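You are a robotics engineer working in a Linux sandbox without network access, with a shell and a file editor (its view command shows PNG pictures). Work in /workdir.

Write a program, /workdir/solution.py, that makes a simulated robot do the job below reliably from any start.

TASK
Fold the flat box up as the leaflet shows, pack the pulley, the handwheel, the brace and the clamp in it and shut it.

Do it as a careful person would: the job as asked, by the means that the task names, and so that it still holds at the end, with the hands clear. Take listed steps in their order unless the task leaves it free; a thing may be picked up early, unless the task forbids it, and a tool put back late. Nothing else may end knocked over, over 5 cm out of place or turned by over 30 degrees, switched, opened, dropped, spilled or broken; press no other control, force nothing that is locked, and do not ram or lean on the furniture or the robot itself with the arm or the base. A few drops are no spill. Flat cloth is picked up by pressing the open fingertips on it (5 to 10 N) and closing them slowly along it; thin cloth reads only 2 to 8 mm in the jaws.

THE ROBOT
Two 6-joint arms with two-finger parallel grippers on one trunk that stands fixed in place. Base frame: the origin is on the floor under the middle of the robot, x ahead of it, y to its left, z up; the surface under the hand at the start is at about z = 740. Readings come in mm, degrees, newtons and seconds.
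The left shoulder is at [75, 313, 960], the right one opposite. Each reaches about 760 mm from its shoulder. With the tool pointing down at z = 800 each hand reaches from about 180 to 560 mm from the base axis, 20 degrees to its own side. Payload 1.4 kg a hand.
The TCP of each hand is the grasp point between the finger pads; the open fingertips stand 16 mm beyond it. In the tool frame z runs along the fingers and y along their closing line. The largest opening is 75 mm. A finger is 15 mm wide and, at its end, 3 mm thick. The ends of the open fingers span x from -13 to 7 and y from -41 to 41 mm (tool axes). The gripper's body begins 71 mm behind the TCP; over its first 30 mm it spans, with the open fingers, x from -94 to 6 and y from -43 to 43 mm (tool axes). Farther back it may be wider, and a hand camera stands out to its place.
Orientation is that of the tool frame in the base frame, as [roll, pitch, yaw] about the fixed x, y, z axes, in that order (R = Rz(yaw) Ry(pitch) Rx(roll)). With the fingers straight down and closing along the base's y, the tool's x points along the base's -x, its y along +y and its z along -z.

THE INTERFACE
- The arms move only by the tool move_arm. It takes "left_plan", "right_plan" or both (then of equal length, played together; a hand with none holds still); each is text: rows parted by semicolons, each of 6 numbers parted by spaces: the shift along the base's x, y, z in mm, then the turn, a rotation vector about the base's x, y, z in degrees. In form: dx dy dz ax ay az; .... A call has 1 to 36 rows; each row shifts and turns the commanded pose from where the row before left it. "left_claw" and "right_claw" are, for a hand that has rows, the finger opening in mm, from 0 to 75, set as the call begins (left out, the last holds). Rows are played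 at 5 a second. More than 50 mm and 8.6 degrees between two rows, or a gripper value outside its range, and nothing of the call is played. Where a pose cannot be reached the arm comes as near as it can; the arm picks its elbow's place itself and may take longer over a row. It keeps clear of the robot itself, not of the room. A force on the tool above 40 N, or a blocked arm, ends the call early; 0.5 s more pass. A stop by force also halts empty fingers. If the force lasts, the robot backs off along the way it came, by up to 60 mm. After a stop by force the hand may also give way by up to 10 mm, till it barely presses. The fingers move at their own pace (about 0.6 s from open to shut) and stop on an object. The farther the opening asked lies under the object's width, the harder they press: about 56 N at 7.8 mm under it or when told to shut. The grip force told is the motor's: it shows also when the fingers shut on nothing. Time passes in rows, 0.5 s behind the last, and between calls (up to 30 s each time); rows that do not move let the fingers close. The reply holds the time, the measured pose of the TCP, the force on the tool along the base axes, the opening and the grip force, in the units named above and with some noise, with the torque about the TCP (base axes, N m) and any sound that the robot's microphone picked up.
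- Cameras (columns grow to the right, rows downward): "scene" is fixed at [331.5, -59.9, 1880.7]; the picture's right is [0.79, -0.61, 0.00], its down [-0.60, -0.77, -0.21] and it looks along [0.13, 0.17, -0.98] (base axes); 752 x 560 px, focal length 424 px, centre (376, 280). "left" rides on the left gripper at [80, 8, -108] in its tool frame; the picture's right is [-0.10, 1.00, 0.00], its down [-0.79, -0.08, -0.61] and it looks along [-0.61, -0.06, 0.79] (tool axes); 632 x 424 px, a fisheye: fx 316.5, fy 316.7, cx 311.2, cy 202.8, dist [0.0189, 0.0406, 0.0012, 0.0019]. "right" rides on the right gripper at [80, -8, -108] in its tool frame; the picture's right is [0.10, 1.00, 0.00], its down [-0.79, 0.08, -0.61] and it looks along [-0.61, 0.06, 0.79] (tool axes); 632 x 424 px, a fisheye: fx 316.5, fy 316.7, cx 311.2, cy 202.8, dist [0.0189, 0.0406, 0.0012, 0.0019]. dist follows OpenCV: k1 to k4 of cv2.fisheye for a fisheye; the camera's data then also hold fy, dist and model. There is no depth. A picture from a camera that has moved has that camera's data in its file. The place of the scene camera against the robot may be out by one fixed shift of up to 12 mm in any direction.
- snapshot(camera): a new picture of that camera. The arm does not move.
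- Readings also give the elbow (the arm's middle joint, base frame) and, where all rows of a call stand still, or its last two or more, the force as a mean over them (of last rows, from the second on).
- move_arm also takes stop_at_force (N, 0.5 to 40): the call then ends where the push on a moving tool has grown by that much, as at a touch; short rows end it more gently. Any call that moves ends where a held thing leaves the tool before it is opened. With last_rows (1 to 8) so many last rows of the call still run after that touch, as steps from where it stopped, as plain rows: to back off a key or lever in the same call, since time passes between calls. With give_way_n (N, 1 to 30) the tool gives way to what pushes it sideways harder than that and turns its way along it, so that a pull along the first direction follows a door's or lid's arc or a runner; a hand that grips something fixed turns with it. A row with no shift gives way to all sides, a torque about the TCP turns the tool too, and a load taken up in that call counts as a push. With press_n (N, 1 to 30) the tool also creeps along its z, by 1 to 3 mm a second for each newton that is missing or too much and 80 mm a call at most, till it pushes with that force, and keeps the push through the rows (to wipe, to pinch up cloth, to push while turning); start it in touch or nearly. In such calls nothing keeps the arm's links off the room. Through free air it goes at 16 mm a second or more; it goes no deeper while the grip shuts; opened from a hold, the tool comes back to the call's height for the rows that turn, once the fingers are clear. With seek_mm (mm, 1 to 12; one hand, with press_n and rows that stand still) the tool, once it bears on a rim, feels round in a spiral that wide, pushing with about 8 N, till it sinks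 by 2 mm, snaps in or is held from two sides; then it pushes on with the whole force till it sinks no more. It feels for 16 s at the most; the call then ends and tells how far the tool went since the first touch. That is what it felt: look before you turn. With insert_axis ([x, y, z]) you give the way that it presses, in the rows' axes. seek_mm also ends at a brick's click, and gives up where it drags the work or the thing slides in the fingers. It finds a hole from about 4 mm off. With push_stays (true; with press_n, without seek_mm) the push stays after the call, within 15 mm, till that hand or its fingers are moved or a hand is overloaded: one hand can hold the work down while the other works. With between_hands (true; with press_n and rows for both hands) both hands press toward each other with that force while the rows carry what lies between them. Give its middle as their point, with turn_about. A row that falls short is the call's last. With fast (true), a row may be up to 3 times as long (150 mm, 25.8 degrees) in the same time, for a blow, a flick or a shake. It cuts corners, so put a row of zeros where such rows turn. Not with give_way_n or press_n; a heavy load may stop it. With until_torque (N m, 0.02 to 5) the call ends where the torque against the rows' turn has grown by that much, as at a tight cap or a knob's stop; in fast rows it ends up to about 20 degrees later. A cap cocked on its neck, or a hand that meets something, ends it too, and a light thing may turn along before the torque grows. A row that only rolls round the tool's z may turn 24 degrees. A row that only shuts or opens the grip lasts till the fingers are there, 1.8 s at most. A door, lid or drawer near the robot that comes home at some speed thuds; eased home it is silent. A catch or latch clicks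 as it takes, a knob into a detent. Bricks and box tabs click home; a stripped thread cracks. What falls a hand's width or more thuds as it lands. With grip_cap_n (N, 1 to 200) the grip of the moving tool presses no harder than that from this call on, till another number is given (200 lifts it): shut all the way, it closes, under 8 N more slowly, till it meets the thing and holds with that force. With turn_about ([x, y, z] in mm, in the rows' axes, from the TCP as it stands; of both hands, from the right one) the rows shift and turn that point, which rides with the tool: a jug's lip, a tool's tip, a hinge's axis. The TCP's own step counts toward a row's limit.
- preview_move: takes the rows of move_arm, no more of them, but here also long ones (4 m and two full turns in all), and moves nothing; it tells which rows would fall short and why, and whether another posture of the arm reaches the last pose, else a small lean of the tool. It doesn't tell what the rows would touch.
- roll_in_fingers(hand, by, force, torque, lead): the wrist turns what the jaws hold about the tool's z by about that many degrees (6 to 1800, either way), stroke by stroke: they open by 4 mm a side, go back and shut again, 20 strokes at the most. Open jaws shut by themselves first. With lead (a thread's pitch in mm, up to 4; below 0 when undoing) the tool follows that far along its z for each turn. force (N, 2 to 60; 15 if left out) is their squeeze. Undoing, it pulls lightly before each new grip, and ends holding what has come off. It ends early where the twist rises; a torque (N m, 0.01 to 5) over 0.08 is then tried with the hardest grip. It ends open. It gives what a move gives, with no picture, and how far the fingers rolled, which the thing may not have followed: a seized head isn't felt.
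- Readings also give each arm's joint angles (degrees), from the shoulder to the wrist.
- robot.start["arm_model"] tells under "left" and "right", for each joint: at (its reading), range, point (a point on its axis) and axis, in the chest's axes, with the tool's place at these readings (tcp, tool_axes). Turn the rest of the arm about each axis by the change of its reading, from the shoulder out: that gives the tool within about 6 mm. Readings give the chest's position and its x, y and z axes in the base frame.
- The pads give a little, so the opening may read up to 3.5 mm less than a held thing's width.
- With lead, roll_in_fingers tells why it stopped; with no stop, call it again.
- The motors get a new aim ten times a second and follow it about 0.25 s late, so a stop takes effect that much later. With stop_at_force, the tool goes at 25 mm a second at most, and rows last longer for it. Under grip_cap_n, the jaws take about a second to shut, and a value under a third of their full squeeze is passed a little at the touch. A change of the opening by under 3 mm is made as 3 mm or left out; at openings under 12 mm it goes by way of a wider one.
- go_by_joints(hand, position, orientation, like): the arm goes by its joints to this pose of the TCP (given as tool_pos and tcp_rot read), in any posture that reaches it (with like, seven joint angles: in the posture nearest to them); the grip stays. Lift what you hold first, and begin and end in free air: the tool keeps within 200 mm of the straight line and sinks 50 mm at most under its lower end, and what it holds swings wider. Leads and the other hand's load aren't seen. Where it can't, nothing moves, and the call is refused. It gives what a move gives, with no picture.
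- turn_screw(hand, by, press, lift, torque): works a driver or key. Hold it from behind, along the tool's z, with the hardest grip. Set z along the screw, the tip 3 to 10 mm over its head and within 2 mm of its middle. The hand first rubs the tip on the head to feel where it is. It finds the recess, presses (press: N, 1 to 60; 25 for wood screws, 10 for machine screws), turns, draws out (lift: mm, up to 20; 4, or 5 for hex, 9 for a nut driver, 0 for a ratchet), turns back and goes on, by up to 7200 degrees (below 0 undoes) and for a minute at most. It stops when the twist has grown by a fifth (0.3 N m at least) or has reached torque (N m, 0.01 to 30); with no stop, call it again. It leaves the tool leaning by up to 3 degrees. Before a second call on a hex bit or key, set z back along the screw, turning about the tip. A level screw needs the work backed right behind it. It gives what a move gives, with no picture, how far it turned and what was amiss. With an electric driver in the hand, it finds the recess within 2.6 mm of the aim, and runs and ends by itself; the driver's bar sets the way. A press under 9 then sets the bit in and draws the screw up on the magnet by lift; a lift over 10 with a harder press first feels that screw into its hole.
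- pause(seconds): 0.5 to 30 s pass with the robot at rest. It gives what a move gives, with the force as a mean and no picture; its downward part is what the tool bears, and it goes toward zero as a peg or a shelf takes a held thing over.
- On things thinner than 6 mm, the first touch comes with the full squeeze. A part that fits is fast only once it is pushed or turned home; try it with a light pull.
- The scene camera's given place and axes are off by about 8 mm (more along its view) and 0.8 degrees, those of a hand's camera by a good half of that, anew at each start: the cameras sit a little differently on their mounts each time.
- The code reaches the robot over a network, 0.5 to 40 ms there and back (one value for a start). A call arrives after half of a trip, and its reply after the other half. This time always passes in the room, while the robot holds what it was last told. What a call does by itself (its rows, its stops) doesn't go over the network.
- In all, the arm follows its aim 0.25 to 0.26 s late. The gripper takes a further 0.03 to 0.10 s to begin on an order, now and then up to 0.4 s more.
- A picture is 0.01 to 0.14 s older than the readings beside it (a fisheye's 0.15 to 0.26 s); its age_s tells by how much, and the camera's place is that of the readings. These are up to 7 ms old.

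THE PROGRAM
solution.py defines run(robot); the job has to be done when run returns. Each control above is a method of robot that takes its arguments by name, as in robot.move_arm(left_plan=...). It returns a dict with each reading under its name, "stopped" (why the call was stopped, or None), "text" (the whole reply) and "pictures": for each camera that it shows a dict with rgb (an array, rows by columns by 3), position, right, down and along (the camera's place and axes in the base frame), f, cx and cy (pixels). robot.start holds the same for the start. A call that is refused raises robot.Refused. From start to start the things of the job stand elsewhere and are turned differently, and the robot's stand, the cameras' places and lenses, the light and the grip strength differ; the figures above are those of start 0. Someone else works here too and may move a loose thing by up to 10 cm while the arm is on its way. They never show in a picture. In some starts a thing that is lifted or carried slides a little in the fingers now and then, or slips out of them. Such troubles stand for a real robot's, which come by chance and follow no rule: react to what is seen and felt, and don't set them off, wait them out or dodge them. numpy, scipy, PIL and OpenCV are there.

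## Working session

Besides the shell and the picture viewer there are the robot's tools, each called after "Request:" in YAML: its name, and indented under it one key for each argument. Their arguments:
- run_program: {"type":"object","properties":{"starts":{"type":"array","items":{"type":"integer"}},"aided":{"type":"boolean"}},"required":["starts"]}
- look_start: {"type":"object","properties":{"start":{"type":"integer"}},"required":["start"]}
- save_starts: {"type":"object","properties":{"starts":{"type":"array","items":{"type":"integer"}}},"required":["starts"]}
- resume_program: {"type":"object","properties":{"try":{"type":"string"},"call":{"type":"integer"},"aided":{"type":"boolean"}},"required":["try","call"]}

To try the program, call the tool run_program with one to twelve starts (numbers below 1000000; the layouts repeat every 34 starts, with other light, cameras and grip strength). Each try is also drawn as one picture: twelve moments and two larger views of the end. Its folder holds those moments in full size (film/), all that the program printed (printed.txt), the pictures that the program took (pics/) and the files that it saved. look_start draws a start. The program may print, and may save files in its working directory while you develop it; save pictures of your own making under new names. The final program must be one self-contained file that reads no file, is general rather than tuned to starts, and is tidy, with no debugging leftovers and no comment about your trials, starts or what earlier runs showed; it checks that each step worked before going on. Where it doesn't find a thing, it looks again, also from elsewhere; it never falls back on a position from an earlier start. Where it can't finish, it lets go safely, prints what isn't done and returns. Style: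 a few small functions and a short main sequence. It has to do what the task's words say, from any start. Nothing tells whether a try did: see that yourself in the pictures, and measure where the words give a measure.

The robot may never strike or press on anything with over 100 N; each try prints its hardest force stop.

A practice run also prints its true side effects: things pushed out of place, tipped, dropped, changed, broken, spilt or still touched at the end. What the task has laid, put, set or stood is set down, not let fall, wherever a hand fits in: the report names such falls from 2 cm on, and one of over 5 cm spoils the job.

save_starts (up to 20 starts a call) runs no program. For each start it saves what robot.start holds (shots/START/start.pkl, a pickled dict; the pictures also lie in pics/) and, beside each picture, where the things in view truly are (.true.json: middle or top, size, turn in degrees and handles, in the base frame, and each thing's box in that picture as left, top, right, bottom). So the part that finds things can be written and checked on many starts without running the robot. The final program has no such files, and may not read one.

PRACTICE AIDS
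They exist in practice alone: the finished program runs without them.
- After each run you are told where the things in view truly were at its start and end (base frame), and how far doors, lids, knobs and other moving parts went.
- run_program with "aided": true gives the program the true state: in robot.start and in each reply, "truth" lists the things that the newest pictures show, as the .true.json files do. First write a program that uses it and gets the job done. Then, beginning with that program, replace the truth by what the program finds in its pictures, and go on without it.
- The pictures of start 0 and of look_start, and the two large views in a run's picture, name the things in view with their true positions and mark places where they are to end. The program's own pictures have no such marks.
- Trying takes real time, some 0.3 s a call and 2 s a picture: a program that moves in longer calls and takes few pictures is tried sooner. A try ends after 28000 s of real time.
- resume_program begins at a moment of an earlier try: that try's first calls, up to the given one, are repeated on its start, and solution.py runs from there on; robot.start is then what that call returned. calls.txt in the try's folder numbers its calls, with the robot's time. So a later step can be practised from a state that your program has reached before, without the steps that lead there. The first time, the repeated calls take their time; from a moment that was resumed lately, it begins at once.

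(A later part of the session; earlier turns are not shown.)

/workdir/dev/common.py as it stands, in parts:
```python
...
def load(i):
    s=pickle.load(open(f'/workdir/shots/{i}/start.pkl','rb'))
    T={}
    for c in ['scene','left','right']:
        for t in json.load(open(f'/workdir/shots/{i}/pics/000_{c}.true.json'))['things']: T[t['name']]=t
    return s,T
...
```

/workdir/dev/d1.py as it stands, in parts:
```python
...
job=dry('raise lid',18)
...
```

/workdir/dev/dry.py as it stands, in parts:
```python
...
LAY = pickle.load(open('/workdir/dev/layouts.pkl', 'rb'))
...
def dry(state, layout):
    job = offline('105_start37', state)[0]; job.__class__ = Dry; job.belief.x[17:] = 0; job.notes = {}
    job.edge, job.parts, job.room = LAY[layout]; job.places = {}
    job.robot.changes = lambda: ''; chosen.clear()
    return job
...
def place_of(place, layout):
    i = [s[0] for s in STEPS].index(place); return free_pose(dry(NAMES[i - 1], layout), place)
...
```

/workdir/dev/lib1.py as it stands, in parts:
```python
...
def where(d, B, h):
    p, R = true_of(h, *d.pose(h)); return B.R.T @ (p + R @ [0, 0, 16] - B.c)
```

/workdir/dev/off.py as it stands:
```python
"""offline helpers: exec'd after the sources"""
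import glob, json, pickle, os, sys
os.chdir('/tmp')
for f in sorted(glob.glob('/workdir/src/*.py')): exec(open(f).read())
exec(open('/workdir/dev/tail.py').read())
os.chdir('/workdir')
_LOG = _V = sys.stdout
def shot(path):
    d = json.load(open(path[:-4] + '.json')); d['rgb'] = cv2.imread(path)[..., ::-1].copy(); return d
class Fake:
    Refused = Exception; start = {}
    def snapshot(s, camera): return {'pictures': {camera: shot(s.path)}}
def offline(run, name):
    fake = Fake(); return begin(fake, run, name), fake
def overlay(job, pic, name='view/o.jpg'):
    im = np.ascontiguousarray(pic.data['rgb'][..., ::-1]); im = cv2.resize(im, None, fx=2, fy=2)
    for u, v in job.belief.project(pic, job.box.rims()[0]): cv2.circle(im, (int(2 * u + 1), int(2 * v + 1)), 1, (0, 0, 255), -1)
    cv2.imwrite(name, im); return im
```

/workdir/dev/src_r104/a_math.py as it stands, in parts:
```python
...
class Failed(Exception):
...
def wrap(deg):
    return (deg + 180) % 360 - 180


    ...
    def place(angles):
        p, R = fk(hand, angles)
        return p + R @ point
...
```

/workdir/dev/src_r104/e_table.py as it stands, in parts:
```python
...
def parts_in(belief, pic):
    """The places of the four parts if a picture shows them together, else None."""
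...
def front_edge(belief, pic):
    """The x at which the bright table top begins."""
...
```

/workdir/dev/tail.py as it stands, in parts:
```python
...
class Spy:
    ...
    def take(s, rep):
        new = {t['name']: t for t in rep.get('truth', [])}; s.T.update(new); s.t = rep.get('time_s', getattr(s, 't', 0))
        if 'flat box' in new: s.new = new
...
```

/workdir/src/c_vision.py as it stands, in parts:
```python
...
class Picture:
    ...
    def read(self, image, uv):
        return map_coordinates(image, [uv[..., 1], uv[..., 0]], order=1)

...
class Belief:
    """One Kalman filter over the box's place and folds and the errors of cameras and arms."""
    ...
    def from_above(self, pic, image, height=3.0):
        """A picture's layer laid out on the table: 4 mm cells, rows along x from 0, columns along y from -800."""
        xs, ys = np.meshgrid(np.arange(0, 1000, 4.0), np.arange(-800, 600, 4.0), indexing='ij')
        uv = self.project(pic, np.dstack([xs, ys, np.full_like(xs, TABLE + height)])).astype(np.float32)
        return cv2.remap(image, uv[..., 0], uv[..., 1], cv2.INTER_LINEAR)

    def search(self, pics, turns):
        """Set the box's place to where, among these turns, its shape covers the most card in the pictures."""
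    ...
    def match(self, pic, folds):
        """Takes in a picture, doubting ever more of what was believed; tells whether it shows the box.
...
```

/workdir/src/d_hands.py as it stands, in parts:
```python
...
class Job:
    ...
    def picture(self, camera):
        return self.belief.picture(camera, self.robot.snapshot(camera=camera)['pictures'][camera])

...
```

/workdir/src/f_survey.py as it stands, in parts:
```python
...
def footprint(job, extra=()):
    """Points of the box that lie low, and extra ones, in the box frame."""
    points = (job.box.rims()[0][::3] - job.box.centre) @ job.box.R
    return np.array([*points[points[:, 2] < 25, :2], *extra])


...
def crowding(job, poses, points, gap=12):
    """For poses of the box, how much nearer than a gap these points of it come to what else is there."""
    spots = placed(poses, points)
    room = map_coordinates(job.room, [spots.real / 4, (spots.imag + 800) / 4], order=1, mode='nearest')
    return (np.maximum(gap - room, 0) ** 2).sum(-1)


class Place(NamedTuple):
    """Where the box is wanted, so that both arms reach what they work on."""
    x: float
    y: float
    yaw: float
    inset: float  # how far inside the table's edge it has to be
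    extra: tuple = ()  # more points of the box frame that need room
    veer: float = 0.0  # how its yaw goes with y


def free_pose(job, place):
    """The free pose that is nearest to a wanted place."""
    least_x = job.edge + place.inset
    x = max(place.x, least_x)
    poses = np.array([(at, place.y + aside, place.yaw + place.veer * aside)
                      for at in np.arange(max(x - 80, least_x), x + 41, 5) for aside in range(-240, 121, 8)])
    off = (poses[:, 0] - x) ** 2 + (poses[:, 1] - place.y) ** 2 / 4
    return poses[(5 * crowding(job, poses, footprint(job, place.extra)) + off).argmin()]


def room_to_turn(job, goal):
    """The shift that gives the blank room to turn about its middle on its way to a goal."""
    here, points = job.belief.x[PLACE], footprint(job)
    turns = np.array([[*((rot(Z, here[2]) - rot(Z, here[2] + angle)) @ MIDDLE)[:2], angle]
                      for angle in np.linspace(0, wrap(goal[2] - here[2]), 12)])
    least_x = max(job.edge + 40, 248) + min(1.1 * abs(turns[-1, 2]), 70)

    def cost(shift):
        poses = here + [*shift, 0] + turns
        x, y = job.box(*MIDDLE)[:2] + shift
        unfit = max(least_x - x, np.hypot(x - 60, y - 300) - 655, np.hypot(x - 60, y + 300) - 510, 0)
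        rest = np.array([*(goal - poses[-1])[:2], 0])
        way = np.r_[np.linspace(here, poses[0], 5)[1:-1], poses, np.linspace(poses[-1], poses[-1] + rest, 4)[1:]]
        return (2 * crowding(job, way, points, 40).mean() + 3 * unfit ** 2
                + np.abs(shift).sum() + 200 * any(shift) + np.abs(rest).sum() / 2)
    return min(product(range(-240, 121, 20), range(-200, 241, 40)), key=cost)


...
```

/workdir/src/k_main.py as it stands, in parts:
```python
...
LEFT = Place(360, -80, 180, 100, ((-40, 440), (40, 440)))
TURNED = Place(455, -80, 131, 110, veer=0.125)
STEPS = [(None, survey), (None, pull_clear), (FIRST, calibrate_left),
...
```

```bash
cd /workdir; python3 - <<'EOF'
p='src/f_survey.py'; s=open(p).read()
old=s[s.index("class Place("):s.index("def room_to_turn")]
new='''class Place(NamedTuple):
    """Where the box is wanted, so that both arms reach what they work on."""
    x: float
    y: float
    yaw: float
    inset: float  # how far inside the table's edge it has to be
    extra: tuple = ()  # more points of the box frame that need room
    give: tuple = (0, 1, 0)  # how x, y and yaw go together where it has to keep clear of something


def free_pose(job, place):
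    """The free pose that is nearest to a wanted place."""
    aside = np.arange(-240, 121, 4)
    poses = place[:3] + np.outer(aside, place.give)
    poses[:, 0] = np.maximum(poses[:, 0], job.edge + place.inset)
    return poses[(5 * crowding(job, poses, footprint(job, place.extra)) + aside ** 2 / 4).argmin()]


'''
open(p,'w').write(s.replace(old,new))
p='src/k_main.py'; s=open(p).read()
s=s.replace("TURNED = Place(455, -80, 131, 110, veer=0.125)","TURNED = Place(458, -80, 131, 110, give=(0.12, 1, 0.11))")
open(p,'w').write(s)
EOF
cat > dev/places.py <<'EOF'
import sys; sys.argv=sys.argv[:1]
exec(open('/workdir/dev/dry.py').read())
for s in range(34):
    print('%2d'%s,'edge',int(LAY[s][0]),'tray',np.mean(list(LAY[s][1].values()),0).round().astype(int),' | '.join('%s %d %d'%(k[0],*place_of(globals()[k],s)[:2]) for k in ('FIRST','INSIDE','EARS','LEFT','TURNED')))
EOF
python3 dev/places.py | awk '$0 !~ /F 345 -200 . I 4.. -200 . E 365 -220 . L 360 -80 . T 458 -80/'
```

```text
 0 edge 268 tray [549 148] F 345 -200 | I 446 -200 | E 368 -220 | L 368 -80 | T 458 -80
 1 edge 248 tray [439  56] F 345 -228 | I 426 -252 | E 365 -268 | L 360 -144 | T 446 -180
 3 edge 192 tray [324 233] F 345 -200 | I 410 -200 | E 365 -204 | L 360 -80 | T 456 -92
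 6 edge 284 tray [472 164] F 345 -200 | I 462 -200 | E 384 -220 | L 384 -80 | T 457 -88
 8 edge 200 tray [477  47] F 345 -224 | I 410 -252 | E 365 -260 | L 360 -140 | T 446 -180
 9 edge 236 tray [470  40] F 345 -260 | I 414 -256 | E 365 -304 | L 360 -156 | T 445 -184
10 edge 212 tray [432 124] F 345 -200 | I 410 -200 | E 365 -232 | L 360 -92 | T 454 -108
14 edge 196 tray [466 130] F 345 -200 | I 410 -200 | E 365 -220 | L 360 -80 | T 456 -96
16 edge 192 tray [444 224] F 345 -196 | I 410 -188 | E 365 -196 | L 360 -80 | T 458 -80
17 edge 204 tray [368 138] F 345 -200 | I 410 -200 | E 365 -220 | L 360 -80 | T 457 -88
18 edge 252 tray [401  12] F 345 -288 | I 430 -292 | E 365 -324 | L 360 -192 | T 441 -216
21 edge 196 tray [368 135] F 345 -200 | I 410 -200 | E 365 -224 | L 360 -80 | T 458 -80
22 edge 200 tray [318  85] F 345 -204 | I 410 -204 | E 365 -248 | L 360 -112 | T 456 -92
23 edge 220 tray [380 246] F 345 -184 | I 410 -180 | E 365 -184 | L 360 -76 | T 458 -80
24 edge 296 tray [594 175] F 356 -200 | I 474 -200 | E 396 -220 | L 396 -80 | T 458 -80
25 edge 180 tray [471 345] F 345 -188 | I 410 -184 | E 365 -188 | L 360 -80 | T 458 -80
27 edge 192 tray [470 142] F 345 -200 | I 410 -200 | E 365 -220 | L 360 -80 | T 456 -96
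```

```bash
cd /workdir; python3 - <<'EOF'
import json,glob,numpy as np
for f in [f'shots/{s}/pics/000_scene.json' for s in range(34)]+[sorted(glob.glob(d+'/pics/*scene.json'))[0] for d in sorted(glob.glob('runs/105_*'))]:
    d=json.load(open(f)); print(f.split('/')[1],np.round(d['position']).astype(int),np.round(d['along'],2),round(d['f']),end=' | ')
    print()
EOF
ls runs/105_start60/pics | head -8
```

```text
0 [ 332  -60 1881] [ 0.13  0.17 -0.98] 424 | 
1 [ 381 -139 1837] [ 0.19  0.05 -0.98] 513 | 
2 [ 269 -320 1846] [ 0.1   0.25 -0.96] 624 | 
3 [ 249 -241 1870] [ 0.05  0.27 -0.96] 436 | 
4 [ 206  -96 2166] [ 0.14 -0.01 -0.99] 717 | 
5 [ 324 -209 1783] [ 0.11  0.3  -0.95] 502 | 
6 [ 428 -220 1843] [ 0.04  0.16 -0.99] 485 | 
7 [ 140 -329 2134] [ 0.16  0.2  -0.97] 630 | 
8 [ 244  127 1888] [ 0.2  -0.25 -0.95] 687 | 
9 [ 270  597 1642] [ 0.18 -0.65 -0.74] 769 | 
10 [ 219 -242 1827] [ 0.28  0.1  -0.96] 674 | 
11 [ 143 -206 2218] [ 0.27  0.15 -0.95] 769 | 
12 [ 226 -262 1846] [ 0.21  0.24 -0.95] 594 | 
13 [ 363 -245 1831] [ 0.12  0.19 -0.98] 577 | 
14 [ 146 -171 1873] [ 0.3   0.17 -0.94] 620 | 
15 [ 171  775 1952] [ 0.25 -0.55 -0.8 ] 769 | 
16 [ 305 -297 1818] [ 0.08  0.3  -0.95] 501 | 
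17 [  73  -27 1737] [ 0.35  0.   -0.94] 624 | 
18 [  75 -581 2163] [ 0.32  0.29 -0.9 ] 769 | 
19 [ 331   78 1866] [ 0.14 -0.05 -0.99] 658 | 
20 [ 357  112 1914] [ 0.17 -0.12 -0.98] 651 | 
21 [ 225 -164 1797] [ 0.27  0.15 -0.95] 663 | 
22 [  74 -303 2191] [ 0.21  0.16 -0.97] 675 | 
23 [ 151   36 2141] [ 0.22 -0.   -0.98] 769 | 
24 [ 393 -269 1876] [ 0.1   0.17 -0.98] 548 | 
25 [ 346  -19 1841] [ 0.1   0.07 -0.99] 493 | 
26 [ 311  106 1884] [ 0.21 -0.05 -0.98] 709 | 
27 [ 122 -158 2202] [ 0.17  0.11 -0.98] 730 | 
28 [ 278 -386 1791] [ 0.1   0.28 -0.96] 533 | 
29 [  70 -244 2186] [ 0.28  0.16 -0.95] 769 | 
30 [ 349 -282 1804] [ 0.09  0.18 -0.98] 526 | 
31 [ 340 -221 1807] [ 0.04  0.25 -0.97] 478 | 
32 [ 339 -285 1690] [ 0.14  0.35 -0.93] 636 | 
33 [ 215 -370 1852] [ 0.1   0.25 -0.96] 553 | 
105_start35 [ 382   38 1809] [ 0.12 -0.12 -0.99] 525 | 
105_start37 [ 224 -141 1877] [ 0.09  0.14 -0.99] 468 | 
105_start40 [ 414 -369 1818] [ 0.04  0.29 -0.96] 476 | 
105_start43 [ 256  207 1827] [ 0.19 -0.3  -0.94] 769 | 
105_start44 [ 221 -301 1822] [ 0.23  0.17 -0.96] 571 | 
105_start48 [ 291 -226 1808] [ 0.22  0.19 -0.96] 667 | 
105_start52 [ 230  193 1890] [ 0.25 -0.26 -0.93] 641 | 
105_start56 [ 230 -511 1824] [ 0.07  0.34 -0.94] 521 | 
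105_start60 [ 138 -666 1512] [ 0.5   0.58 -0.64] 769 | 
105_start67 [  79 -509 2160] [ 0.2   0.3  -0.93] 769 | 
000_left.json
000_left.png
000_right.json
000_right.png
000_scene.json
000_scene.png
004_scene.json
004_scene.png
```

```bash
cd /workdir; python3 -c "
import cv2,numpy as np
a=[cv2.imread(p) for p in ('runs/105_start60/pics/000_scene.png','runs/105_start60/pics/004_scene.png','shots/9/pics/000_scene.png','shots/15/pics/000_scene.png')]
a=[cv2.resize(i,(640,476)) for i in a]
cv2.imwrite('view/o.jpg',np.vstack([np.hstack(a[:2]),np.hstack(a[2:])]))"
```

```text
(no output)
```

View /workdir/view/o.jpg

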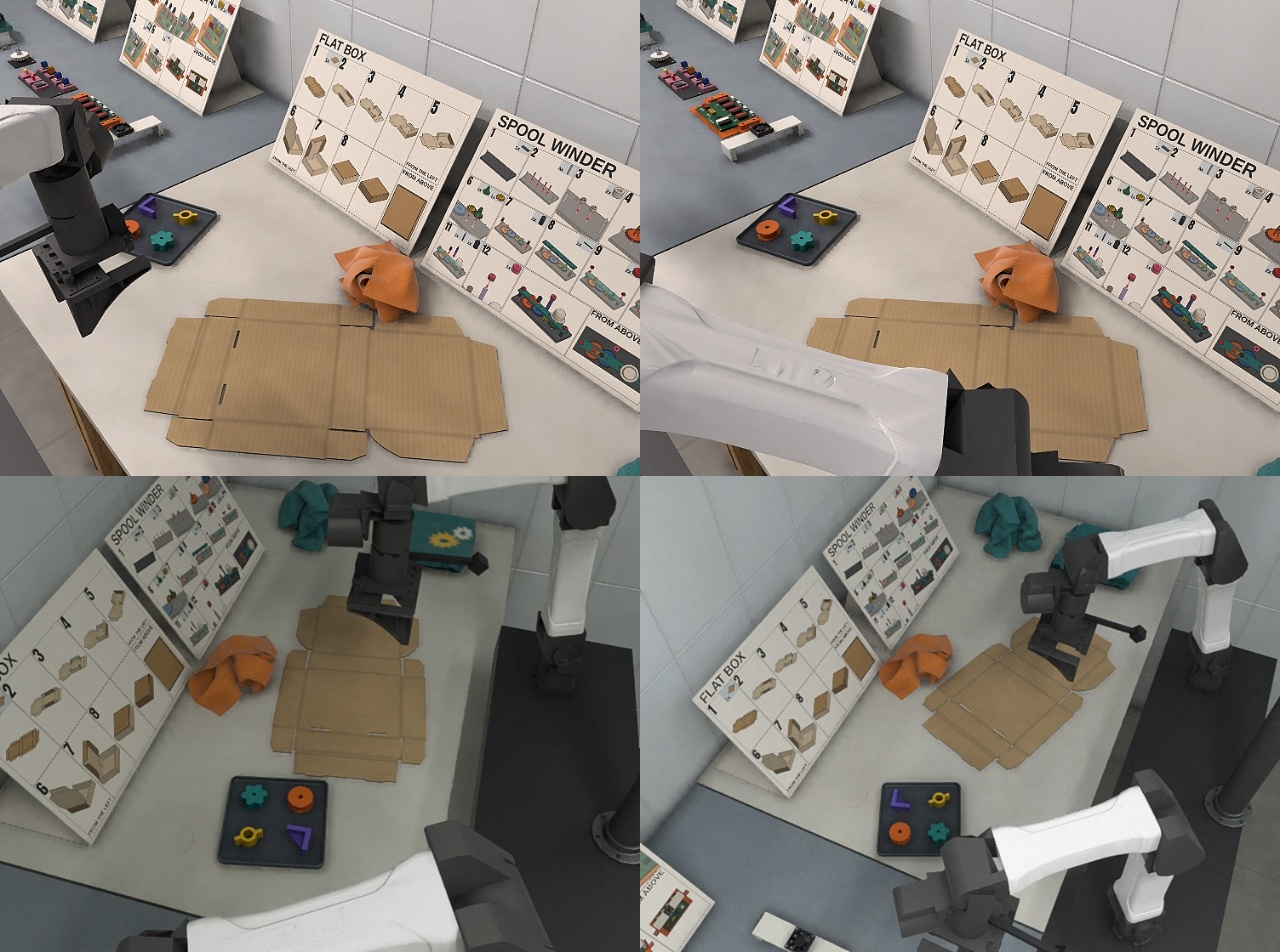

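Request:
save_starts:
  starts: [100,101,102,103,104,105,106,107,108,109,110,111,112,113,114,115,116,117,118,119]

```text
shots/100: start.pkl, pics/000_scene.true.json, pics/000_right.true.json, pics/000_left.true.json
shots/101: start.pkl, pics/000_scene.true.json, pics/000_right.true.json, pics/000_left.true.json
shots/102: start.pkl, pics/000_scene.true.json, pics/000_right.true.json, pics/000_left.true.json
shots/103: start.pkl, pics/000_scene.true.json, pics/000_right.true.json, pics/000_left.true.json
shots/104: start.pkl, pics/000_scene.true.json, pics/000_right.true.json, pics/000_left.true.json
shots/105: start.pkl, pics/000_scene.true.json, pics/000_right.true.json, pics/000_left.true.json
shots/106: start.pkl, pics/000_scene.true.json, pics/000_right.true.json, pics/000_left.true.json
shots/107: start.pkl, pics/000_scene.true.json, pics/000_right.true.json, pics/000_left.true.json
shots/108: start.pkl, pics/000_scene.true.json, pics/000_right.true.json, pics/000_left.true.json
shots/109: start.pkl, pics/000_scene.true.json, pics/000_right.true.json, pics/000_left.true.json
shots/110: start.pkl, pics/000_scene.true.json, pics/000_right.true.json, pics/000_left.true.json
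shots/111: start.pkl, pics/000_scene.true.json, pics/000_right.true.json, pics/000_left.true.json
shots/112: start.pkl, pics/000_scene.true.json, pics/000_right.true.json, pics/000_left.true.json
shots/113: start.pkl, pics/000_scene.true.json, pics/000_right.true.json, pics/000_left.true.json
shots/114: start.pkl, pics/000_scene.true.json, pics/000_right.true.json, pics/000_left.true.json
shots/115: start.pkl, pics/000_scene.true.json, pics/000_right.true.json, pics/000_left.true.json
shots/116: start.pkl, pics/000_scene.true.json, pics/000_right.true.json, pics/000_left.true.json
shots/117: start.pkl, pics/000_scene.true.json, pics/000_right.true.json, pics/000_left.true.json
shots/118: start.pkl, pics/000_scene.true.json, pics/000_right.true.json, pics/000_left.true.json
shots/119: start.pkl, pics/000_scene.true.json, pics/000_right.true.json, pics/000_left.true.json
```

Request:
save_starts:
  starts: [120,121,122,123,124,125,126,127,128,129,130,131,132,133,134,135,136,137,138,139]

```text
shots/120: start.pkl, pics/000_scene.true.json, pics/000_right.true.json, pics/000_left.true.json
shots/121: start.pkl, pics/000_scene.true.json, pics/000_right.true.json, pics/000_left.true.json
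shots/122: start.pkl, pics/000_scene.true.json, pics/000_right.true.json, pics/000_left.true.json
shots/123: start.pkl, pics/000_scene.true.json, pics/000_right.true.json, pics/000_left.true.json
shots/124: start.pkl, pics/000_scene.true.json, pics/000_right.true.json, pics/000_left.true.json
shots/125: start.pkl, pics/000_scene.true.json, pics/000_right.true.json, pics/000_left.true.json
shots/126: start.pkl, pics/000_scene.true.json, pics/000_right.true.json, pics/000_left.true.json
shots/127: start.pkl, pics/000_scene.true.json, pics/000_right.true.json, pics/000_left.true.json
shots/128: start.pkl, pics/000_scene.true.json, pics/000_right.true.json, pics/000_left.true.json
shots/129: start.pkl, pics/000_scene.true.json, pics/000_right.true.json, pics/000_left.true.json
shots/130: start.pkl, pics/000_scene.true.json, pics/000_right.true.json, pics/000_left.true.json
shots/131: start.pkl, pics/000_scene.true.json, pics/000_right.true.json, pics/000_left.true.json
shots/132: start.pkl, pics/000_scene.true.json, pics/000_right.true.json, pics/000_left.true.json
shots/133: start.pkl, pics/000_scene.true.json, pics/000_right.true.json, pics/000_left.true.json
shots/134: start.pkl, pics/000_scene.true.json, pics/000_right.true.json, pics/000_left.true.json
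shots/135: start.pkl, pics/000_scene.true.json, pics/000_right.true.json, pics/000_left.true.json
shots/136: start.pkl, pics/000_scene.true.json, pics/000_right.true.json, pics/000_left.true.json
shots/137: start.pkl, pics/000_scene.true.json, pics/000_right.true.json, pics/000_left.true.json
shots/138: start.pkl, pics/000_scene.true.json, pics/000_right.true.json, pics/000_left.true.json
shots/139: start.pkl, pics/000_scene.true.json, pics/000_right.true.json, pics/000_left.true.json
```

```bash
cd /workdir; for d in runs/10[45]_*; do echo $d $(grep -m1 edge $d/log.txt); done
```

```text
runs/104_start0 11 edge 268.0 parts [552.4 142.4]
runs/104_start1 11 edge 240.0 parts [432.8 54.6]
runs/104_start13 11 edge 236.0 parts [548.6 148.2]
runs/104_start17 11 edge 200.0 parts [357.5 133.4]
runs/104_start18 11 edge 244.0 parts [388.4 5.7]
runs/104_start22 11 edge 204.0 parts [310.7 87.1]
runs/104_start24 10 edge 296.0 parts [584.3 173.6]
runs/104_start3 11 edge 196.0 parts [332.7 228.8]
runs/104_start5 11 edge 240.0 parts [416.8 282.4]
runs/104_start8 11 edge 196.0 parts [479.7 38.8]
runs/105_start35 11 edge 236.0 parts [433. 55.9]
runs/105_start37 11 edge 188.0 parts [331.8 230.5]
runs/105_start40 11 edge 292.0 parts [478.5 158.2]
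runs/105_start43 11 edge 204.0 parts [469.3 31.5]
runs/105_start44 11 edge 196.0 parts [423.8 116.8]
runs/105_start48 11 edge 184.0 parts [457.6 120.7]
runs/105_start52 11 edge 260.0 parts [390.5 6.5]
runs/105_start56 11 edge 216.0 parts [311.9 85.9]
runs/105_start60 13 edge 248.0 parts [525.5 244.1]
runs/105_start67 11 edge 208.0 parts [277.7 131.3]
```

```bash
cd /workdir; cat > dev/d2.py <<'EOF'
exec(open('/workdir/dev/off.py').read())
LAY = pickle.load(open('/workdir/dev/layouts.pkl', 'rb'))
def things(s):
    T={}
    for f in glob.glob(f'shots/{s}/pics/000_*.true.json'):
        k=json.load(open(f)); T.update({t['name']:t for t in (k if isinstance(k,list) else k['things'])})
    return T
for s in [9,15]+list(range(100,140)):
    d=shot(f'shots/{s}/pics/000_scene.png'); b=Belief(); pic=b.picture('scene',d)
    T=things(s); score=b.search([pic],range(0,360,3)); ok=b.match(pic,{})
    spy=Spy(Fake()); spy.take({'truth':list(T.values())}); e=b.x[:3]-spy.place(); e[2]=wrap(e[2])
    P=parts_in(b,pic)
    print(s,s%34,np.round(d['position']).astype(int),'score %.2f'%score,b.told,e.round(),'edge',front_edge(b,pic),LAY[s%34][0],'parts',P and round(max(np.linalg.norm(P[k]-T[k]['centre'][:2]) for k in P if k in T)))
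EOF
python3 dev/d2.py; python3 -c "
import json; k=json.load(open('/workdir/shots/100/pics/000_scene.true.json')); print([t['name'] for t in (k if isinstance(k,list) else k['things']) if 'flat box ' not in t['name']])"
```

```text
9 9 [ 270  597 1642] score 0.94 1.00/0.5 [28. -2.  0.] edge 224.0 236.0 parts 22
15 15 [ 171  775 1952] score 0.95 1.00/0.5 [-3. -0. -0.] edge 196.0 196.0 parts 7
100 32 [ 391   61 1754] score 0.90 0.86/0.5 [-24.  -6.  -0.] edge 224.0 256.0 parts None
101 33 [ -56 -519 2118] score 1.10 0.96/0.5 [ -0. -29.  -1.] edge 196.0 196.0 parts 32
102 0 [  58 -188 2153] score 1.03 0.87/0.5 [-8. 13.  1.] edge 240.0 268.0 parts 16
103 1 [ 381  -84 1837] score 0.87 1.00/0.5 [  2. -12.   0.] edge 248.0 248.0 parts None
104 2 [  72 -145 2178] score 0.70 0.85/0.5 [ 0.  8. -0.] edge 196.0 208.0 parts 9
105 3 [ 234 -290 1859] score 0.76 0.33/3 [ -32. -151.  171.] edge 212.0 192.0 parts 32
106 4 [ 178 -155 2162] score 0.82 0.87/0.5 [-11. -10.  -0.] edge 188.0 204.0 parts None
107 5 [ 381   77 1814] score 1.03 1.00/0.5 [ 2.  3. -1.] edge 248.0 236.0 parts None
108 6 [ 406 -193 1842] score 0.89 0.91/0.5 [ 2. -4.  0.] edge 300.0 284.0 parts 16
109 7 [ 268 -272 1810] score 0.95 0.86/0.5 [-0. 21.  0.] edge 192.0 188.0 parts 26
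110 8 [  71 -208 2230] score 0.70 0.82/0.5 [26. -8. -0.] edge 224.0 200.0 parts 32
111 9 [ 270 -210 1870] score 0.69 0.72/None [14. 16.  1.] edge 208.0 236.0 parts 14
112 10 [ -92 -721 1490] score 1.04 0.85/0.5 [-13.  -5.   1.] edge 184.0 212.0 parts 38
113 11 [ 344 -195 1902] score 1.07 0.85/0.5 [-15.  -0.  -0.] edge 236.0 260.0 parts 17
114 12 [ 297  -39 1828] score 0.76 0.89/0.5 [-0. -9.  0.] edge 196.0 184.0 parts 15
115 13 [ 419 -267 1762] score 1.09 1.00/0.5 [-27.  11.  -0.] edge 220.0 236.0 parts 32
116 14 [ -12  367 1721] score 0.85 0.93/0.5 [-8.  0.  0.] edge 184.0 196.0 parts 15
117 15 [ 321  712 1565] score 1.10 1.00/0.5 [-2. -0.  0.] edge 196.0 196.0 parts 9
118 16 [ 187 -213 1806] score 1.05 0.92/0.5 [-8. 11.  1.] edge 184.0 192.0 parts 21
119 17 [ 142 -142 2131] score 0.58 0.83/0.5 [5. 2. 1.] edge 200.0 204.0 parts None
120 18 [ 110  -34 2273] score 0.73 0.91/0.5 [10. -2.  1.] edge 256.0 252.0 parts 8
121 19 [ 299  -99 1848] score 0.65 0.93/0.5 [-7. 10.  0.] edge 188.0 196.0 parts 23
122 20 [ 313  275 1865] score 0.88 1.00/0.5 [  4. -11.  -0.] edge 252.0 232.0 parts 14
123 21 [  -2 -815 1359] score 1.16 0.96/0.5 [ 1. -3. -0.] edge 200.0 196.0 parts 13
124 22 [  29 -220 2182] score 0.56 0.88/0.5 [ 0. -2.  0.] edge 196.0 200.0 parts 9
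125 23 [ 231  -26 1803] score 0.78 0.92/0.5 [ 4. 14.  0.] edge 200.0 220.0 parts None
126 24 [ 406  100 1906] score 1.07 1.00/0.5 [23. -1.  1.] edge 320.0 296.0 parts 23
127 25 [ 279 -164 1818] score 0.82 0.72/None [-6.  2.  0.] edge 188.0 180.0 parts 22
128 26 [ 351  392 1859] score 1.13 1.00/0.5 [-5. -5.  0.] edge 244.0 260.0 parts 18
129 27 [ 290 -269 1792] score 0.57 0.87/0.5 [ 4. 16. -0.] edge 200.0 192.0 parts 14
130 28 [ 312 -266 1824] score 0.71 0.27/3 [ -82. -105.  164.] edge 200.0 196.0 parts 18
131 29 [ 276 -297 1874] score 1.07 0.93/0.5 [ 11. -11.  -0.] edge 208.0 200.0 parts 21
132 30 [ 354 -247 1808] score 1.04 0.97/0.5 [11. 11.  0.] edge 204.0 200.0 parts 8
133 31 [ 282 -223 1797] score 0.87 0.82/0.5 [-0.  3.  0.] edge 196.0 200.0 parts 14
134 32 [ 410 -312 1691] score 1.09 1.00/0.5 [2. 1. 1.] edge 328.0 256.0 parts 17
135 33 [  48 -208 2189] score 0.72 0.93/0.5 [-22.  -2.  -0.] edge 176.0 196.0 parts 26
136 0 [ 403 -183 1776] score 1.12 1.00/0.5 [-3. -9.  0.] edge 244.0 268.0 parts 16
137 1 [ 363 -276 1844] score 1.01 0.86/0.5 [-4. 19. -0.] edge 244.0 248.0 parts 23
138 2 [ 131 -478 2151] score 1.13 1.00/0.5 [-13. -14.  -0.] edge 184.0 208.0 parts None
139 3 [ 222 -153 1876] score 0.58 0.69/None [ 5. 17.  0.] edge 188.0 192.0 parts 22
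['flat box', 'pulley', 'handwheel', 'brace', 'clamp', 'order tray']
```

```bash
cd /workdir; python3 -c "
import cv2,numpy as np
a=[cv2.imread(f'shots/{s}/pics/000_scene.png') for s in (134,112,123,116)]
a=[cv2.resize(i,(600,446)) for i in a]
cv2.imwrite('view/o.jpg',np.vstack([np.hstack(a[:2]),np.hstack(a[2:])]))"
```

```text
(no output)
```

View /workdir/view/o.jpg

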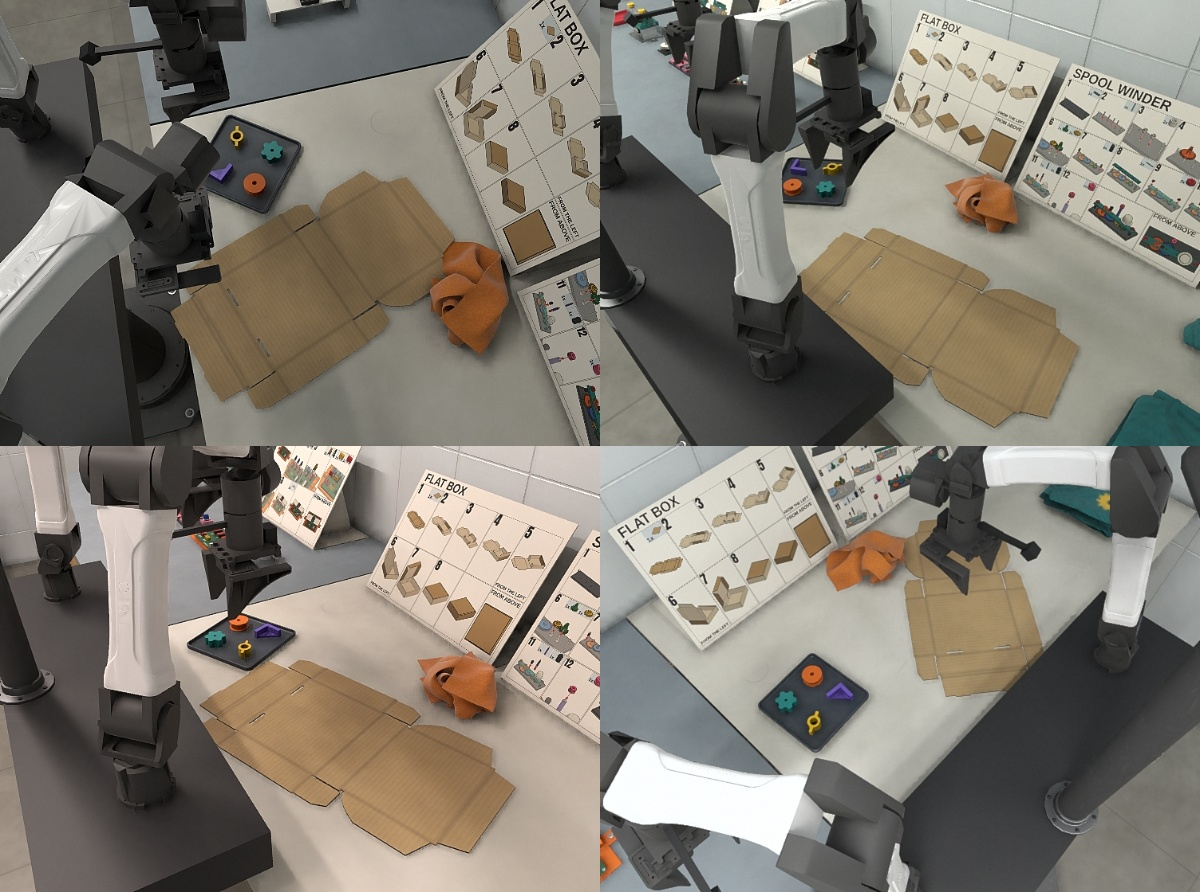

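```bash
cd /workdir; cat > dev/d3.py <<'EOF'
exec(open('/workdir/dev/off.py').read())
def front_edge2(belief, pics):
    light = np.hstack([belief.from_above(pic, np.where(pic.kind > 0, 0, pic.light), 0)[:, 75:275] for pic in pics])
    with np.errstate(all='ignore'):
        rise = np.where((light[6:] > 62) & (light[:-6] > 5), np.log(light[6:] / light[:-6]), np.nan)[:85]
    steep = np.array([(row > 0.2).sum() / max(np.isfinite(row).sum(), 40) for row in rise])
    return 4.0 * np.nonzero(steep > 0.8 * min(steep.max(), 0.7))[0].max() + 4, round(steep.max(),2)
for d in sorted(glob.glob('runs/10[45]_*'),key=lambda d:int(d.split('start')[1])%34):
    job,fake=offline(d[5:],'survey'); b=job.belief
    S=[b.picture('scene',shot(f)) for f in sorted(glob.glob(d+'/pics/*scene.png'))[:2]]
    R=[b.picture('right',shot(f)) for f in sorted(glob.glob(d+'/pics/*right.png'))[1:4]]
    T=job.robot.T
    P=parts_in(b,S[1])
    print(d[5:],int(d.split('start')[1])%34,job.edge,front_edge2(b,S[:1]),front_edge2(b,S[1:]),front_edge2(b,S),front_edge2(b,R),front_edge2(b,S+R),'parts err',P and np.mean([P[k]-T[k]['centre'][:2] for k in P],0).round(), 'box err',(b.x[:2]-T['flat box']['centre'][:2]).round())
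EOF
python3 dev/d3.py
```

```text
104_start0 0 268.0 (np.float64(252.0), np.float64(0.85)) (np.float64(252.0), np.float64(0.97)) (np.float64(252.0), np.float64(0.9)) (np.float64(252.0), np.float64(1.0)) (np.float64(252.0), np.float64(0.93)) parts err [ 4. -6.] box err [ 5. -2.]
104_start1 1 240.0 (np.float64(248.0), np.float64(0.85)) (np.float64(248.0), np.float64(0.93)) (np.float64(248.0), np.float64(0.88)) (np.float64(248.0), np.float64(1.0)) (np.float64(248.0), np.float64(0.89)) parts err [-7. -1.] box err [-1.  1.]
105_start35 1 236.0 (np.float64(244.0), np.float64(0.85)) (np.float64(244.0), np.float64(0.96)) (np.float64(244.0), np.float64(0.9)) (np.float64(248.0), np.float64(1.0)) (np.float64(244.0), np.float64(0.89)) parts err [-6. -0.] box err [-3.  2.]
105_start37 3 188.0 (np.float64(172.0), np.float64(0.79)) (np.float64(204.0), np.float64(1.0)) (np.float64(204.0), np.float64(0.88)) (np.float64(204.0), np.float64(0.99)) (np.float64(204.0), np.float64(0.8)) parts err [ 8. -2.] box err [8. 1.]
104_start3 3 196.0 (np.float64(204.0), np.float64(0.79)) (np.float64(208.0), np.float64(0.89)) (np.float64(204.0), np.float64(0.83)) (np.float64(204.0), np.float64(0.99)) (np.float64(204.0), np.float64(0.84)) parts err [ 8. -4.] box err [ 7. -0.]
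104_start5 5 240.0 (np.float64(260.0), np.float64(0.79)) (np.float64(260.0), np.float64(0.99)) (np.float64(260.0), np.float64(0.88)) (np.float64(260.0), np.float64(1.0)) (np.float64(260.0), np.float64(0.89)) parts err [ 4. -7.] box err [10.  0.]
105_start40 6 292.0 (np.float64(308.0), np.float64(1.0)) (np.float64(308.0), np.float64(1.0)) (np.float64(308.0), np.float64(1.0)) (np.float64(340.0), np.float64(1.0)) (np.float64(308.0), np.float64(0.99)) parts err [ 6. -6.] box err [10.  1.]
104_start8 8 196.0 (np.float64(200.0), np.float64(1.0)) (np.float64(200.0), np.float64(1.0)) (np.float64(200.0), np.float64(1.0)) (np.float64(200.0), np.float64(1.0)) (np.float64(200.0), np.float64(0.95)) parts err [ 2. -8.] box err [ 2. -4.]
105_start43 9 204.0 (np.float64(200.0), np.float64(1.0)) (np.float64(200.0), np.float64(1.0)) (np.float64(200.0), np.float64(1.0)) (np.float64(200.0), np.float64(1.0)) (np.float64(200.0), np.float64(0.96)) parts err [-1. -9.] box err [ 2. -4.]
105_start44 10 196.0 (np.float64(196.0), np.float64(0.85)) (np.float64(196.0), np.float64(0.86)) (np.float64(196.0), np.float64(0.79)) (np.float64(196.0), np.float64(0.99)) (np.float64(196.0), np.float64(0.76)) parts err [-8. -7.] box err [ 1. -3.]
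104_start13 13 236.0 (np.float64(248.0), np.float64(0.9)) (np.float64(248.0), np.float64(1.0)) (np.float64(248.0), np.float64(0.94)) (np.float64(244.0), np.float64(1.0)) (np.float64(248.0), np.float64(0.95)) parts err [-5. -2.] box err [2. 4.]
105_start48 14 184.0 (np.float64(192.0), np.float64(0.98)) (np.float64(192.0), np.float64(1.0)) (np.float64(192.0), np.float64(0.99)) (np.float64(192.0), np.float64(1.0)) (np.float64(192.0), np.float64(0.95)) parts err [-8. -9.] box err [-6. -2.]
104_start17 17 200.0 (np.float64(192.0), np.float64(0.78)) (np.float64(192.0), np.float64(0.96)) (np.float64(192.0), np.float64(0.86)) (np.float64(188.0), np.float64(0.91)) (np.float64(192.0), np.float64(0.84)) parts err [-10.  -5.] box err [-5.  1.]
104_start18 18 244.0 (np.float64(240.0), np.float64(0.88)) (np.float64(240.0), np.float64(0.81)) (np.float64(240.0), np.float64(0.83)) (np.float64(240.0), np.float64(1.0)) (np.float64(240.0), np.float64(0.86)) parts err [-13.  -7.] box err [-9. -4.]
105_start52 18 260.0 (np.float64(244.0), np.float64(0.99)) (np.float64(244.0), np.float64(0.96)) (np.float64(244.0), np.float64(0.98)) (np.float64(240.0), np.float64(1.0)) (np.float64(244.0), np.float64(0.98)) parts err [-11.  -6.] box err [-6. -5.]
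104_start22 22 204.0 (np.float64(192.0), np.float64(0.99)) (np.float64(192.0), np.float64(0.94)) (np.float64(192.0), np.float64(0.94)) (np.float64(196.0), np.float64(0.98)) (np.float64(192.0), np.float64(0.94)) parts err [-7.  2.] box err [-4.  5.]
105_start56 22 216.0 (np.float64(196.0), np.float64(0.74)) (np.float64(196.0), np.float64(0.81)) (np.float64(196.0), np.float64(0.78)) (np.float64(292.0), np.float64(1.0)) (np.float64(196.0), np.float64(0.83)) parts err [-6.  1.] box err [-3.  4.]
104_start24 24 296.0 (np.float64(288.0), np.float64(0.83)) (np.float64(292.0), np.float64(1.0)) (np.float64(292.0), np.float64(0.9)) (np.float64(292.0), np.float64(1.0)) (np.float64(292.0), np.float64(0.93)) parts err [-10.  -1.] box err [-5. -0.]
105_start60 26 248.0 (np.float64(252.0), np.float64(1.0)) (np.float64(176.0), np.float64(0.6)) (np.float64(252.0), np.float64(0.94)) (np.float64(252.0), np.float64(0.98)) (np.float64(252.0), np.float64(0.94)) parts err [-12. -26.] box err [ 4. -4.]
105_start67 33 208.0 (np.float64(184.0), np.float64(0.9)) (np.float64(188.0), np.float64(0.93)) (np.float64(188.0), np.float64(0.91)) (np.float64(184.0), np.float64(1.0)) (np.float64(184.0), np.float64(0.92)) parts err [-15.  -4.] box err [-13.  -0.]
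```

```bash
cd /workdir; grep -n -B8 -A8 "take that pose" runs/105_start56/moves.txt | cut -c1-260 | head -50; python3 - <<'EOF'
import pickle,numpy as np
log=pickle.load(open('/workdir/runs/105_start56/log.pkl','rb'))
for n,fn,h,q,qa,F,tip in log:
    if fn in('set_down','pack'): print(n,fn,q.round(),qa.round(),np.round(F))
EOF
```

```text
460-365 take_part l [  20 -250    9] F [ 0  0 -2] w 64.0 g 0   
461-366 take_part l [  20 -250    9] F [ 1 -1  0] w 40.3 g 58   
462-367 pack l [  22 -250   62] F [1 1 3] w 40.3 g 58   
463-368 pack l [-42  27  69] F [-5  8  0] w 40.3 g 58   
464-369 look left 0.93/0.5 [ 363.2 -121.6  179.5] err [-7.  -2.2  0.3] {'back': (39, 34), 'near wing': (94, 91), 'far wing': (94, 91)}
465-370 set_down l [-42  29  11] F [-4  5  0] w 40.3 g 58   
466-370 laid 40.3 [-4.   4.6 -0.1]
467-371 set_down l [-42  29  11] F [ 4 -4  1] w 52.3 g 0   
468:372 set_down l [-21   1  29] F [-4  4  2] w 52.3 g 0 stopped in row 6 (left hand): the force on the tool passed its limit a ["left hand out of reach, approached as far as the arm can: row 6 (row 6: the arm can't take that pose from this"] 
469-372 MISHAP pack pulley a hand has met something  [ 370.2 -119.4  179.2]
470-373 withdraw l [-22  -6 102] F [-4  5  0] w 72.3 g 0   
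471-374 withdraw l [ 138 -604  191] F [0 0 0] w 72.3 g 0   
472-376 find_part l [ 20 -56 131] F [-1  3  0] w 74.9 g 0   
473-377 pulley 0.76 pulley [ 403. -148.] 348 [416.0, -158.0, 752.0]
474-377 == pack pulley t=1059 [ 370.2 -119.4  179.2] {'front': 89, 'rim': 92, 'inner': 88, 'back': 34, 'lid': 12, 'flap': 58, 'near side': 90, 'far side': 89, 'near wing': 91, 'far wing': 91, 'near front ear': 90, 'far front ear': 90, 'near back ear': 91, 'far
475-378 find_part l [ 160 -301  126] F [-2  0  0] w 74.9 g 0   
476-379 handwheel 0.88 handwheel [261. 128.] 315 [276.0, 121.0, 753.0]
367 pack [ 32.  13. 129.  13.  89.   4.] [ 32.  12. 129.  13.  89.   4.] [ 0.  1. -3.]
368 pack [ 52.  67.  35.  53.  82. -17.] [ 52.  67.  34.  54.  82. -17.] [-6.  8. -0.]
370 set_down [ 53.  72.  38.  45.  81. -18.] [ 53.  72.  37.  45.  81. -18.] [-4.  5.  0.]
371 set_down [ 53.  72.  38.  45.  81. -18.] [ 53.  72.  37.  45.  81. -18.] [ 4. -4. -1.]
372 set_down [ 53.  75.  27.  62.  81. -18.] [ 53.  75.  14.  66.  81. -18.] [-4.  4. -2.]
384 pack [ 42.   9. 133.  22.  87.  -4.] [ 42.   9. 132.  23.  87.  -4.] [ 0.  0. -1.]
385 pack [ 61.  68.  32.  66.  83. -29.] [ 62.  68.  32.  66.  83. -29.] [-3.  5. -1.]
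387 set_down [ 62.  69.  42.  53.  83. -29.] [ 62.  69.  42.  53.  83. -29.] [0. 0. 1.]
388 set_down [ 62.  69.  43.  53.  83. -29.] [ 62.  69.  42.  53.  83. -29.] [-1.  3. -0.]
389 set_down [ 61.  68.  28.  69.  83. -29.] [ 62.  69.  25.  71.  83. -30.] [-4.  7. -1.]
398 pack [36. 40. 87. 47. 88. 32.] [36. 40. 87. 47. 88. 32.] [ 0.  0. -2.]
399 pack [ 61.  66.  35.  72.  88. -30.] [ 61.  66.  36.  72.  88. -30.] [-3.  6. -0.]
401 set_down [ 61.  68.  47.  60.  88. -31.] [ 61.  68.  47.  60.  88. -31.] [-2.  3.  1.]
402 set_down [ 61.  68.  47.  60.  88. -31.] [ 61.  68.  47.  60.  88. -31.] [ 1. -1.  1.]
403 set_down [ 61.  65.  35.  74.  88. -31.] [ 61.  66.  34.  75.  88. -31.] [-3.  6. -1.]
412 pack [  48.   22.  114.   43.   68. -104.] [  48.   22.  114.   42.   68. -104.] [ 0. -1. -2.]
413 pack [ 48.  55.  57.  47.  74. -41.] [ 48.  55.  58.  47.  74. -41.] [ 3. -4.  0.]
415 set_down [ 48.  59.  65.  37.  74. -41.] [ 48.  59.  64.  37.  74. -41.] [ 1. -1.  1.]
416 set_down [ 48.  59.  64.  37.  74. -41.] [ 48.  59.  64.  37.  74. -41.] [-2.  2.  0.]
417 set_down [ 48.  54.  56.  50.  74. -42.] [ 48.  54.  56.  50.  74. -41.] [-0. -1. -2.]
```

```bash
cd /workdir; head -30 runs/105_start67/moves.txt | cut -c1-200; ls runs/105_start67/pics | grep png | head -14 | tr '\n' ' '; ls -d runs/*start33 runs/*start26 runs/*start12
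```

```text
1 survey r [ 249 -499  183] F [0 0 0] w 75.0 g 0   
2 survey l [249 503 185] F [0 1 1] w 75.0 g 0   
4 calibrate r [ 88  48 150] F [-3  0  1] w 75.0 g 0   
5 look right [ 452.8 -278.4  187. ] err [-11.8  -0.   -0.3] 
6 calibrate r [ 17 -19 151] F [-2 -1  0] w 75.0 g 0   
7 look right [ 452.  -278.   187.1] err [-12.6   0.4  -0.2] 
8 calibrate r [ 57 140 151] F [-1  1  1] w 75.0 g 0   
9 look right [ 451.6 -278.4  187. ] err [-13.    0.   -0.3] 
10 survey r [233 182 186] F [ 1 -2  0] w 75.0 g 0   
11 edge 208.0 parts [277.7 131.3]
11 == survey t=26 [ 465. -278. -173.] {}
12 stroke r [ 1 35 39] F [ 1 -1  0] w 66.0 g 0   
13 look right 0.94/0.5 [ 450.5 -278.1  187. ] err [-14.1   0.3  -0.3] 
14 stroke r [ 0 35  9] F [-1  0  0] w 66.0 g 0   
15 stroke r [130  41   4] F [-3  1 -8] w 66.0 g 0   {'far side': 2}
15 
16 stroke r [120  43  60] F [2 1 2] w 66.0 g 0   
17 drag r [ -9 -48 126] F [ 3 -1  0] w 66.0 g 0   
18 look right 1.00/0.5 [ 336.3 -295.2  188.1] err [-14.5   2.6  -0. ] 
19 pull_clear r [118 178 186] F [-1  1  2] w 66.0 g 0   
20 == pull clear t=47 [ 351. -298. -172.] {}
20 slide [ 336.3 -295.2  188.1] [ 346.2 -364.5] [ 313. -200.  180.] [ 351. -298. -172.]
21 stroke r [-4 35 37] F [1 0 0] w 66.0 g 0   
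22 look right 0.96/0.5 [ 335.1 -296.2  188. ] err [-15.7   1.6  -0.1] 
23 stroke r [-4 34  8] F [ 0  0 -1] w 66.0 g 0   
24 stroke r [ 96 -24   4] F [  0  -2 -11] w 66.0 g 0   
24 
25 stroke r [ 90 -21  61] F [0 0 1] w 66.0 g 0   
26 drag r [ -5 -45 128] F [2 1 0] w 66.0 g 0   
27 look right 0.94/0.5 [ 244.4 -253.4  187.1] err [-15.4   2.8  -0.1] 
000_left.png 000_right.png 000_scene.png 004_scene.png 006_right.png 009_right.png 012_right.png 015_scene.png 017_right.png 024_right.png 026_scene.png 028_right.png 034_right.png 040_right.png runs/101_start26ls: cannot access 'runs/*start33': No such file or directory
ls: cannot access 'runs/*start12': No such file or directory
```

```bash
cd /workdir; python3 -c "
import cv2,numpy as np
d='runs/105_start67/pics/'
a=[cv2.imread(d+p) for p in ('004_scene.png','026_scene.png','017_right.png','024_right.png')]
a=[cv2.resize(i,(640,450)) for i in a]
cv2.imwrite('view/o.jpg',np.vstack([np.hstack(a[:2]),np.hstack(a[2:])]))"; sed -n 30,60p runs/105_start67/moves.txt | cut -c1-160
```

```text
27 look right 0.94/0.5 [ 244.4 -253.4  187.1] err [-15.4   2.8  -0.1] 
27 slide [ 244.4 -253.4  187.1] [ 253.  -322.9] [ 313. -200.  180.] [ 259.8 -256.2 -172.9]
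28 spin r [ 30 233 186] F [-1  2  0] w 66.0 g 0   
28 choose spin l ['left', 20] 20
28 choose spin r ['right', -12] 14
29 stroke l [ -4 -49  40] F [ 0  0 -1] w 0.0 g 43   
30 stroke r [  0 193  39] F [0 0 0] w 0.0 g 41   
31 look right 0.94/0.5 [ 243.7 -254.6  186.9] err [-15.9   1.7  -0.2] 
32 stroke l [ -2 -53   8] F [-1  5 -6] w 0.0 g 43   
33 stroke r [  1 191   8] F [ 0 -1 -2] w 0.0 g 40   
34 stroke l [-39 -39   7] F [-1  8 -9] w 0.0 g 43   
34 stroke r [ 47 176   6] F [-4  2 -7] w 0.0 g 41   
34 
35 stroke l [-34 -48  56] F [ 2 -6  1] w 0.0 g 43   
35 stroke r [ 34 187  56] F [ 1 -1  2] w 0.0 g 40   
36 spin l [ -91 -754  177] F [0 0 1] w 0.0 g 43   
37 spin r [ 15 240 177] F [1 0 1] w 0.0 g 41   
38 slide [ 264.5 -259.9  180.3] [ 264.9 -329.9] [ 313. -200.  180.] [ 278.6 -260.8 -179.7]
39 stroke r [ 1 33 37] F [ 1  0 -1] w 66.1 g 0   
40 look right 0.83/0.5 [ 264.  -259.6  180.3] err [-14.6   1.2  -0. ] 
41 stroke r [-1 34  8] F [-1  0 -2] w 66.1 g 0   
42 stroke r [-52 -26   3] F [ -1   0 -10] w 66.0 g 0   
42 
43 stroke r [-50 -25  59] F [0 0 1] w 66.1 g 0   
44 drag r [ 66 -23 127] F [2 0 0] w 66.1 g 0   
45 look right 0.98/0.5 [ 310.9 -204.   180.3] err [-14.7   1.4  -0.1] 
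45 slide [ 310.9 -204.   180.3] [ 311.3 -274. ] [ 313. -200.  180.] [ 325.6 -205.4 -179.7]
46 calibrate_left r [ 72 281 184] F [ 0 -1  0] w 66.1 g 0   
47 calibrate l [  46 -161  150] F [ 1 -1 -1] w 74.5 g 0   
48 look left [ 314.8 -207.   179.8] err [-11.2  -2.   -0.2] 
49 calibrate l [ -41 -171  150] F [-4  2  1] w 74.5 g 0   
```

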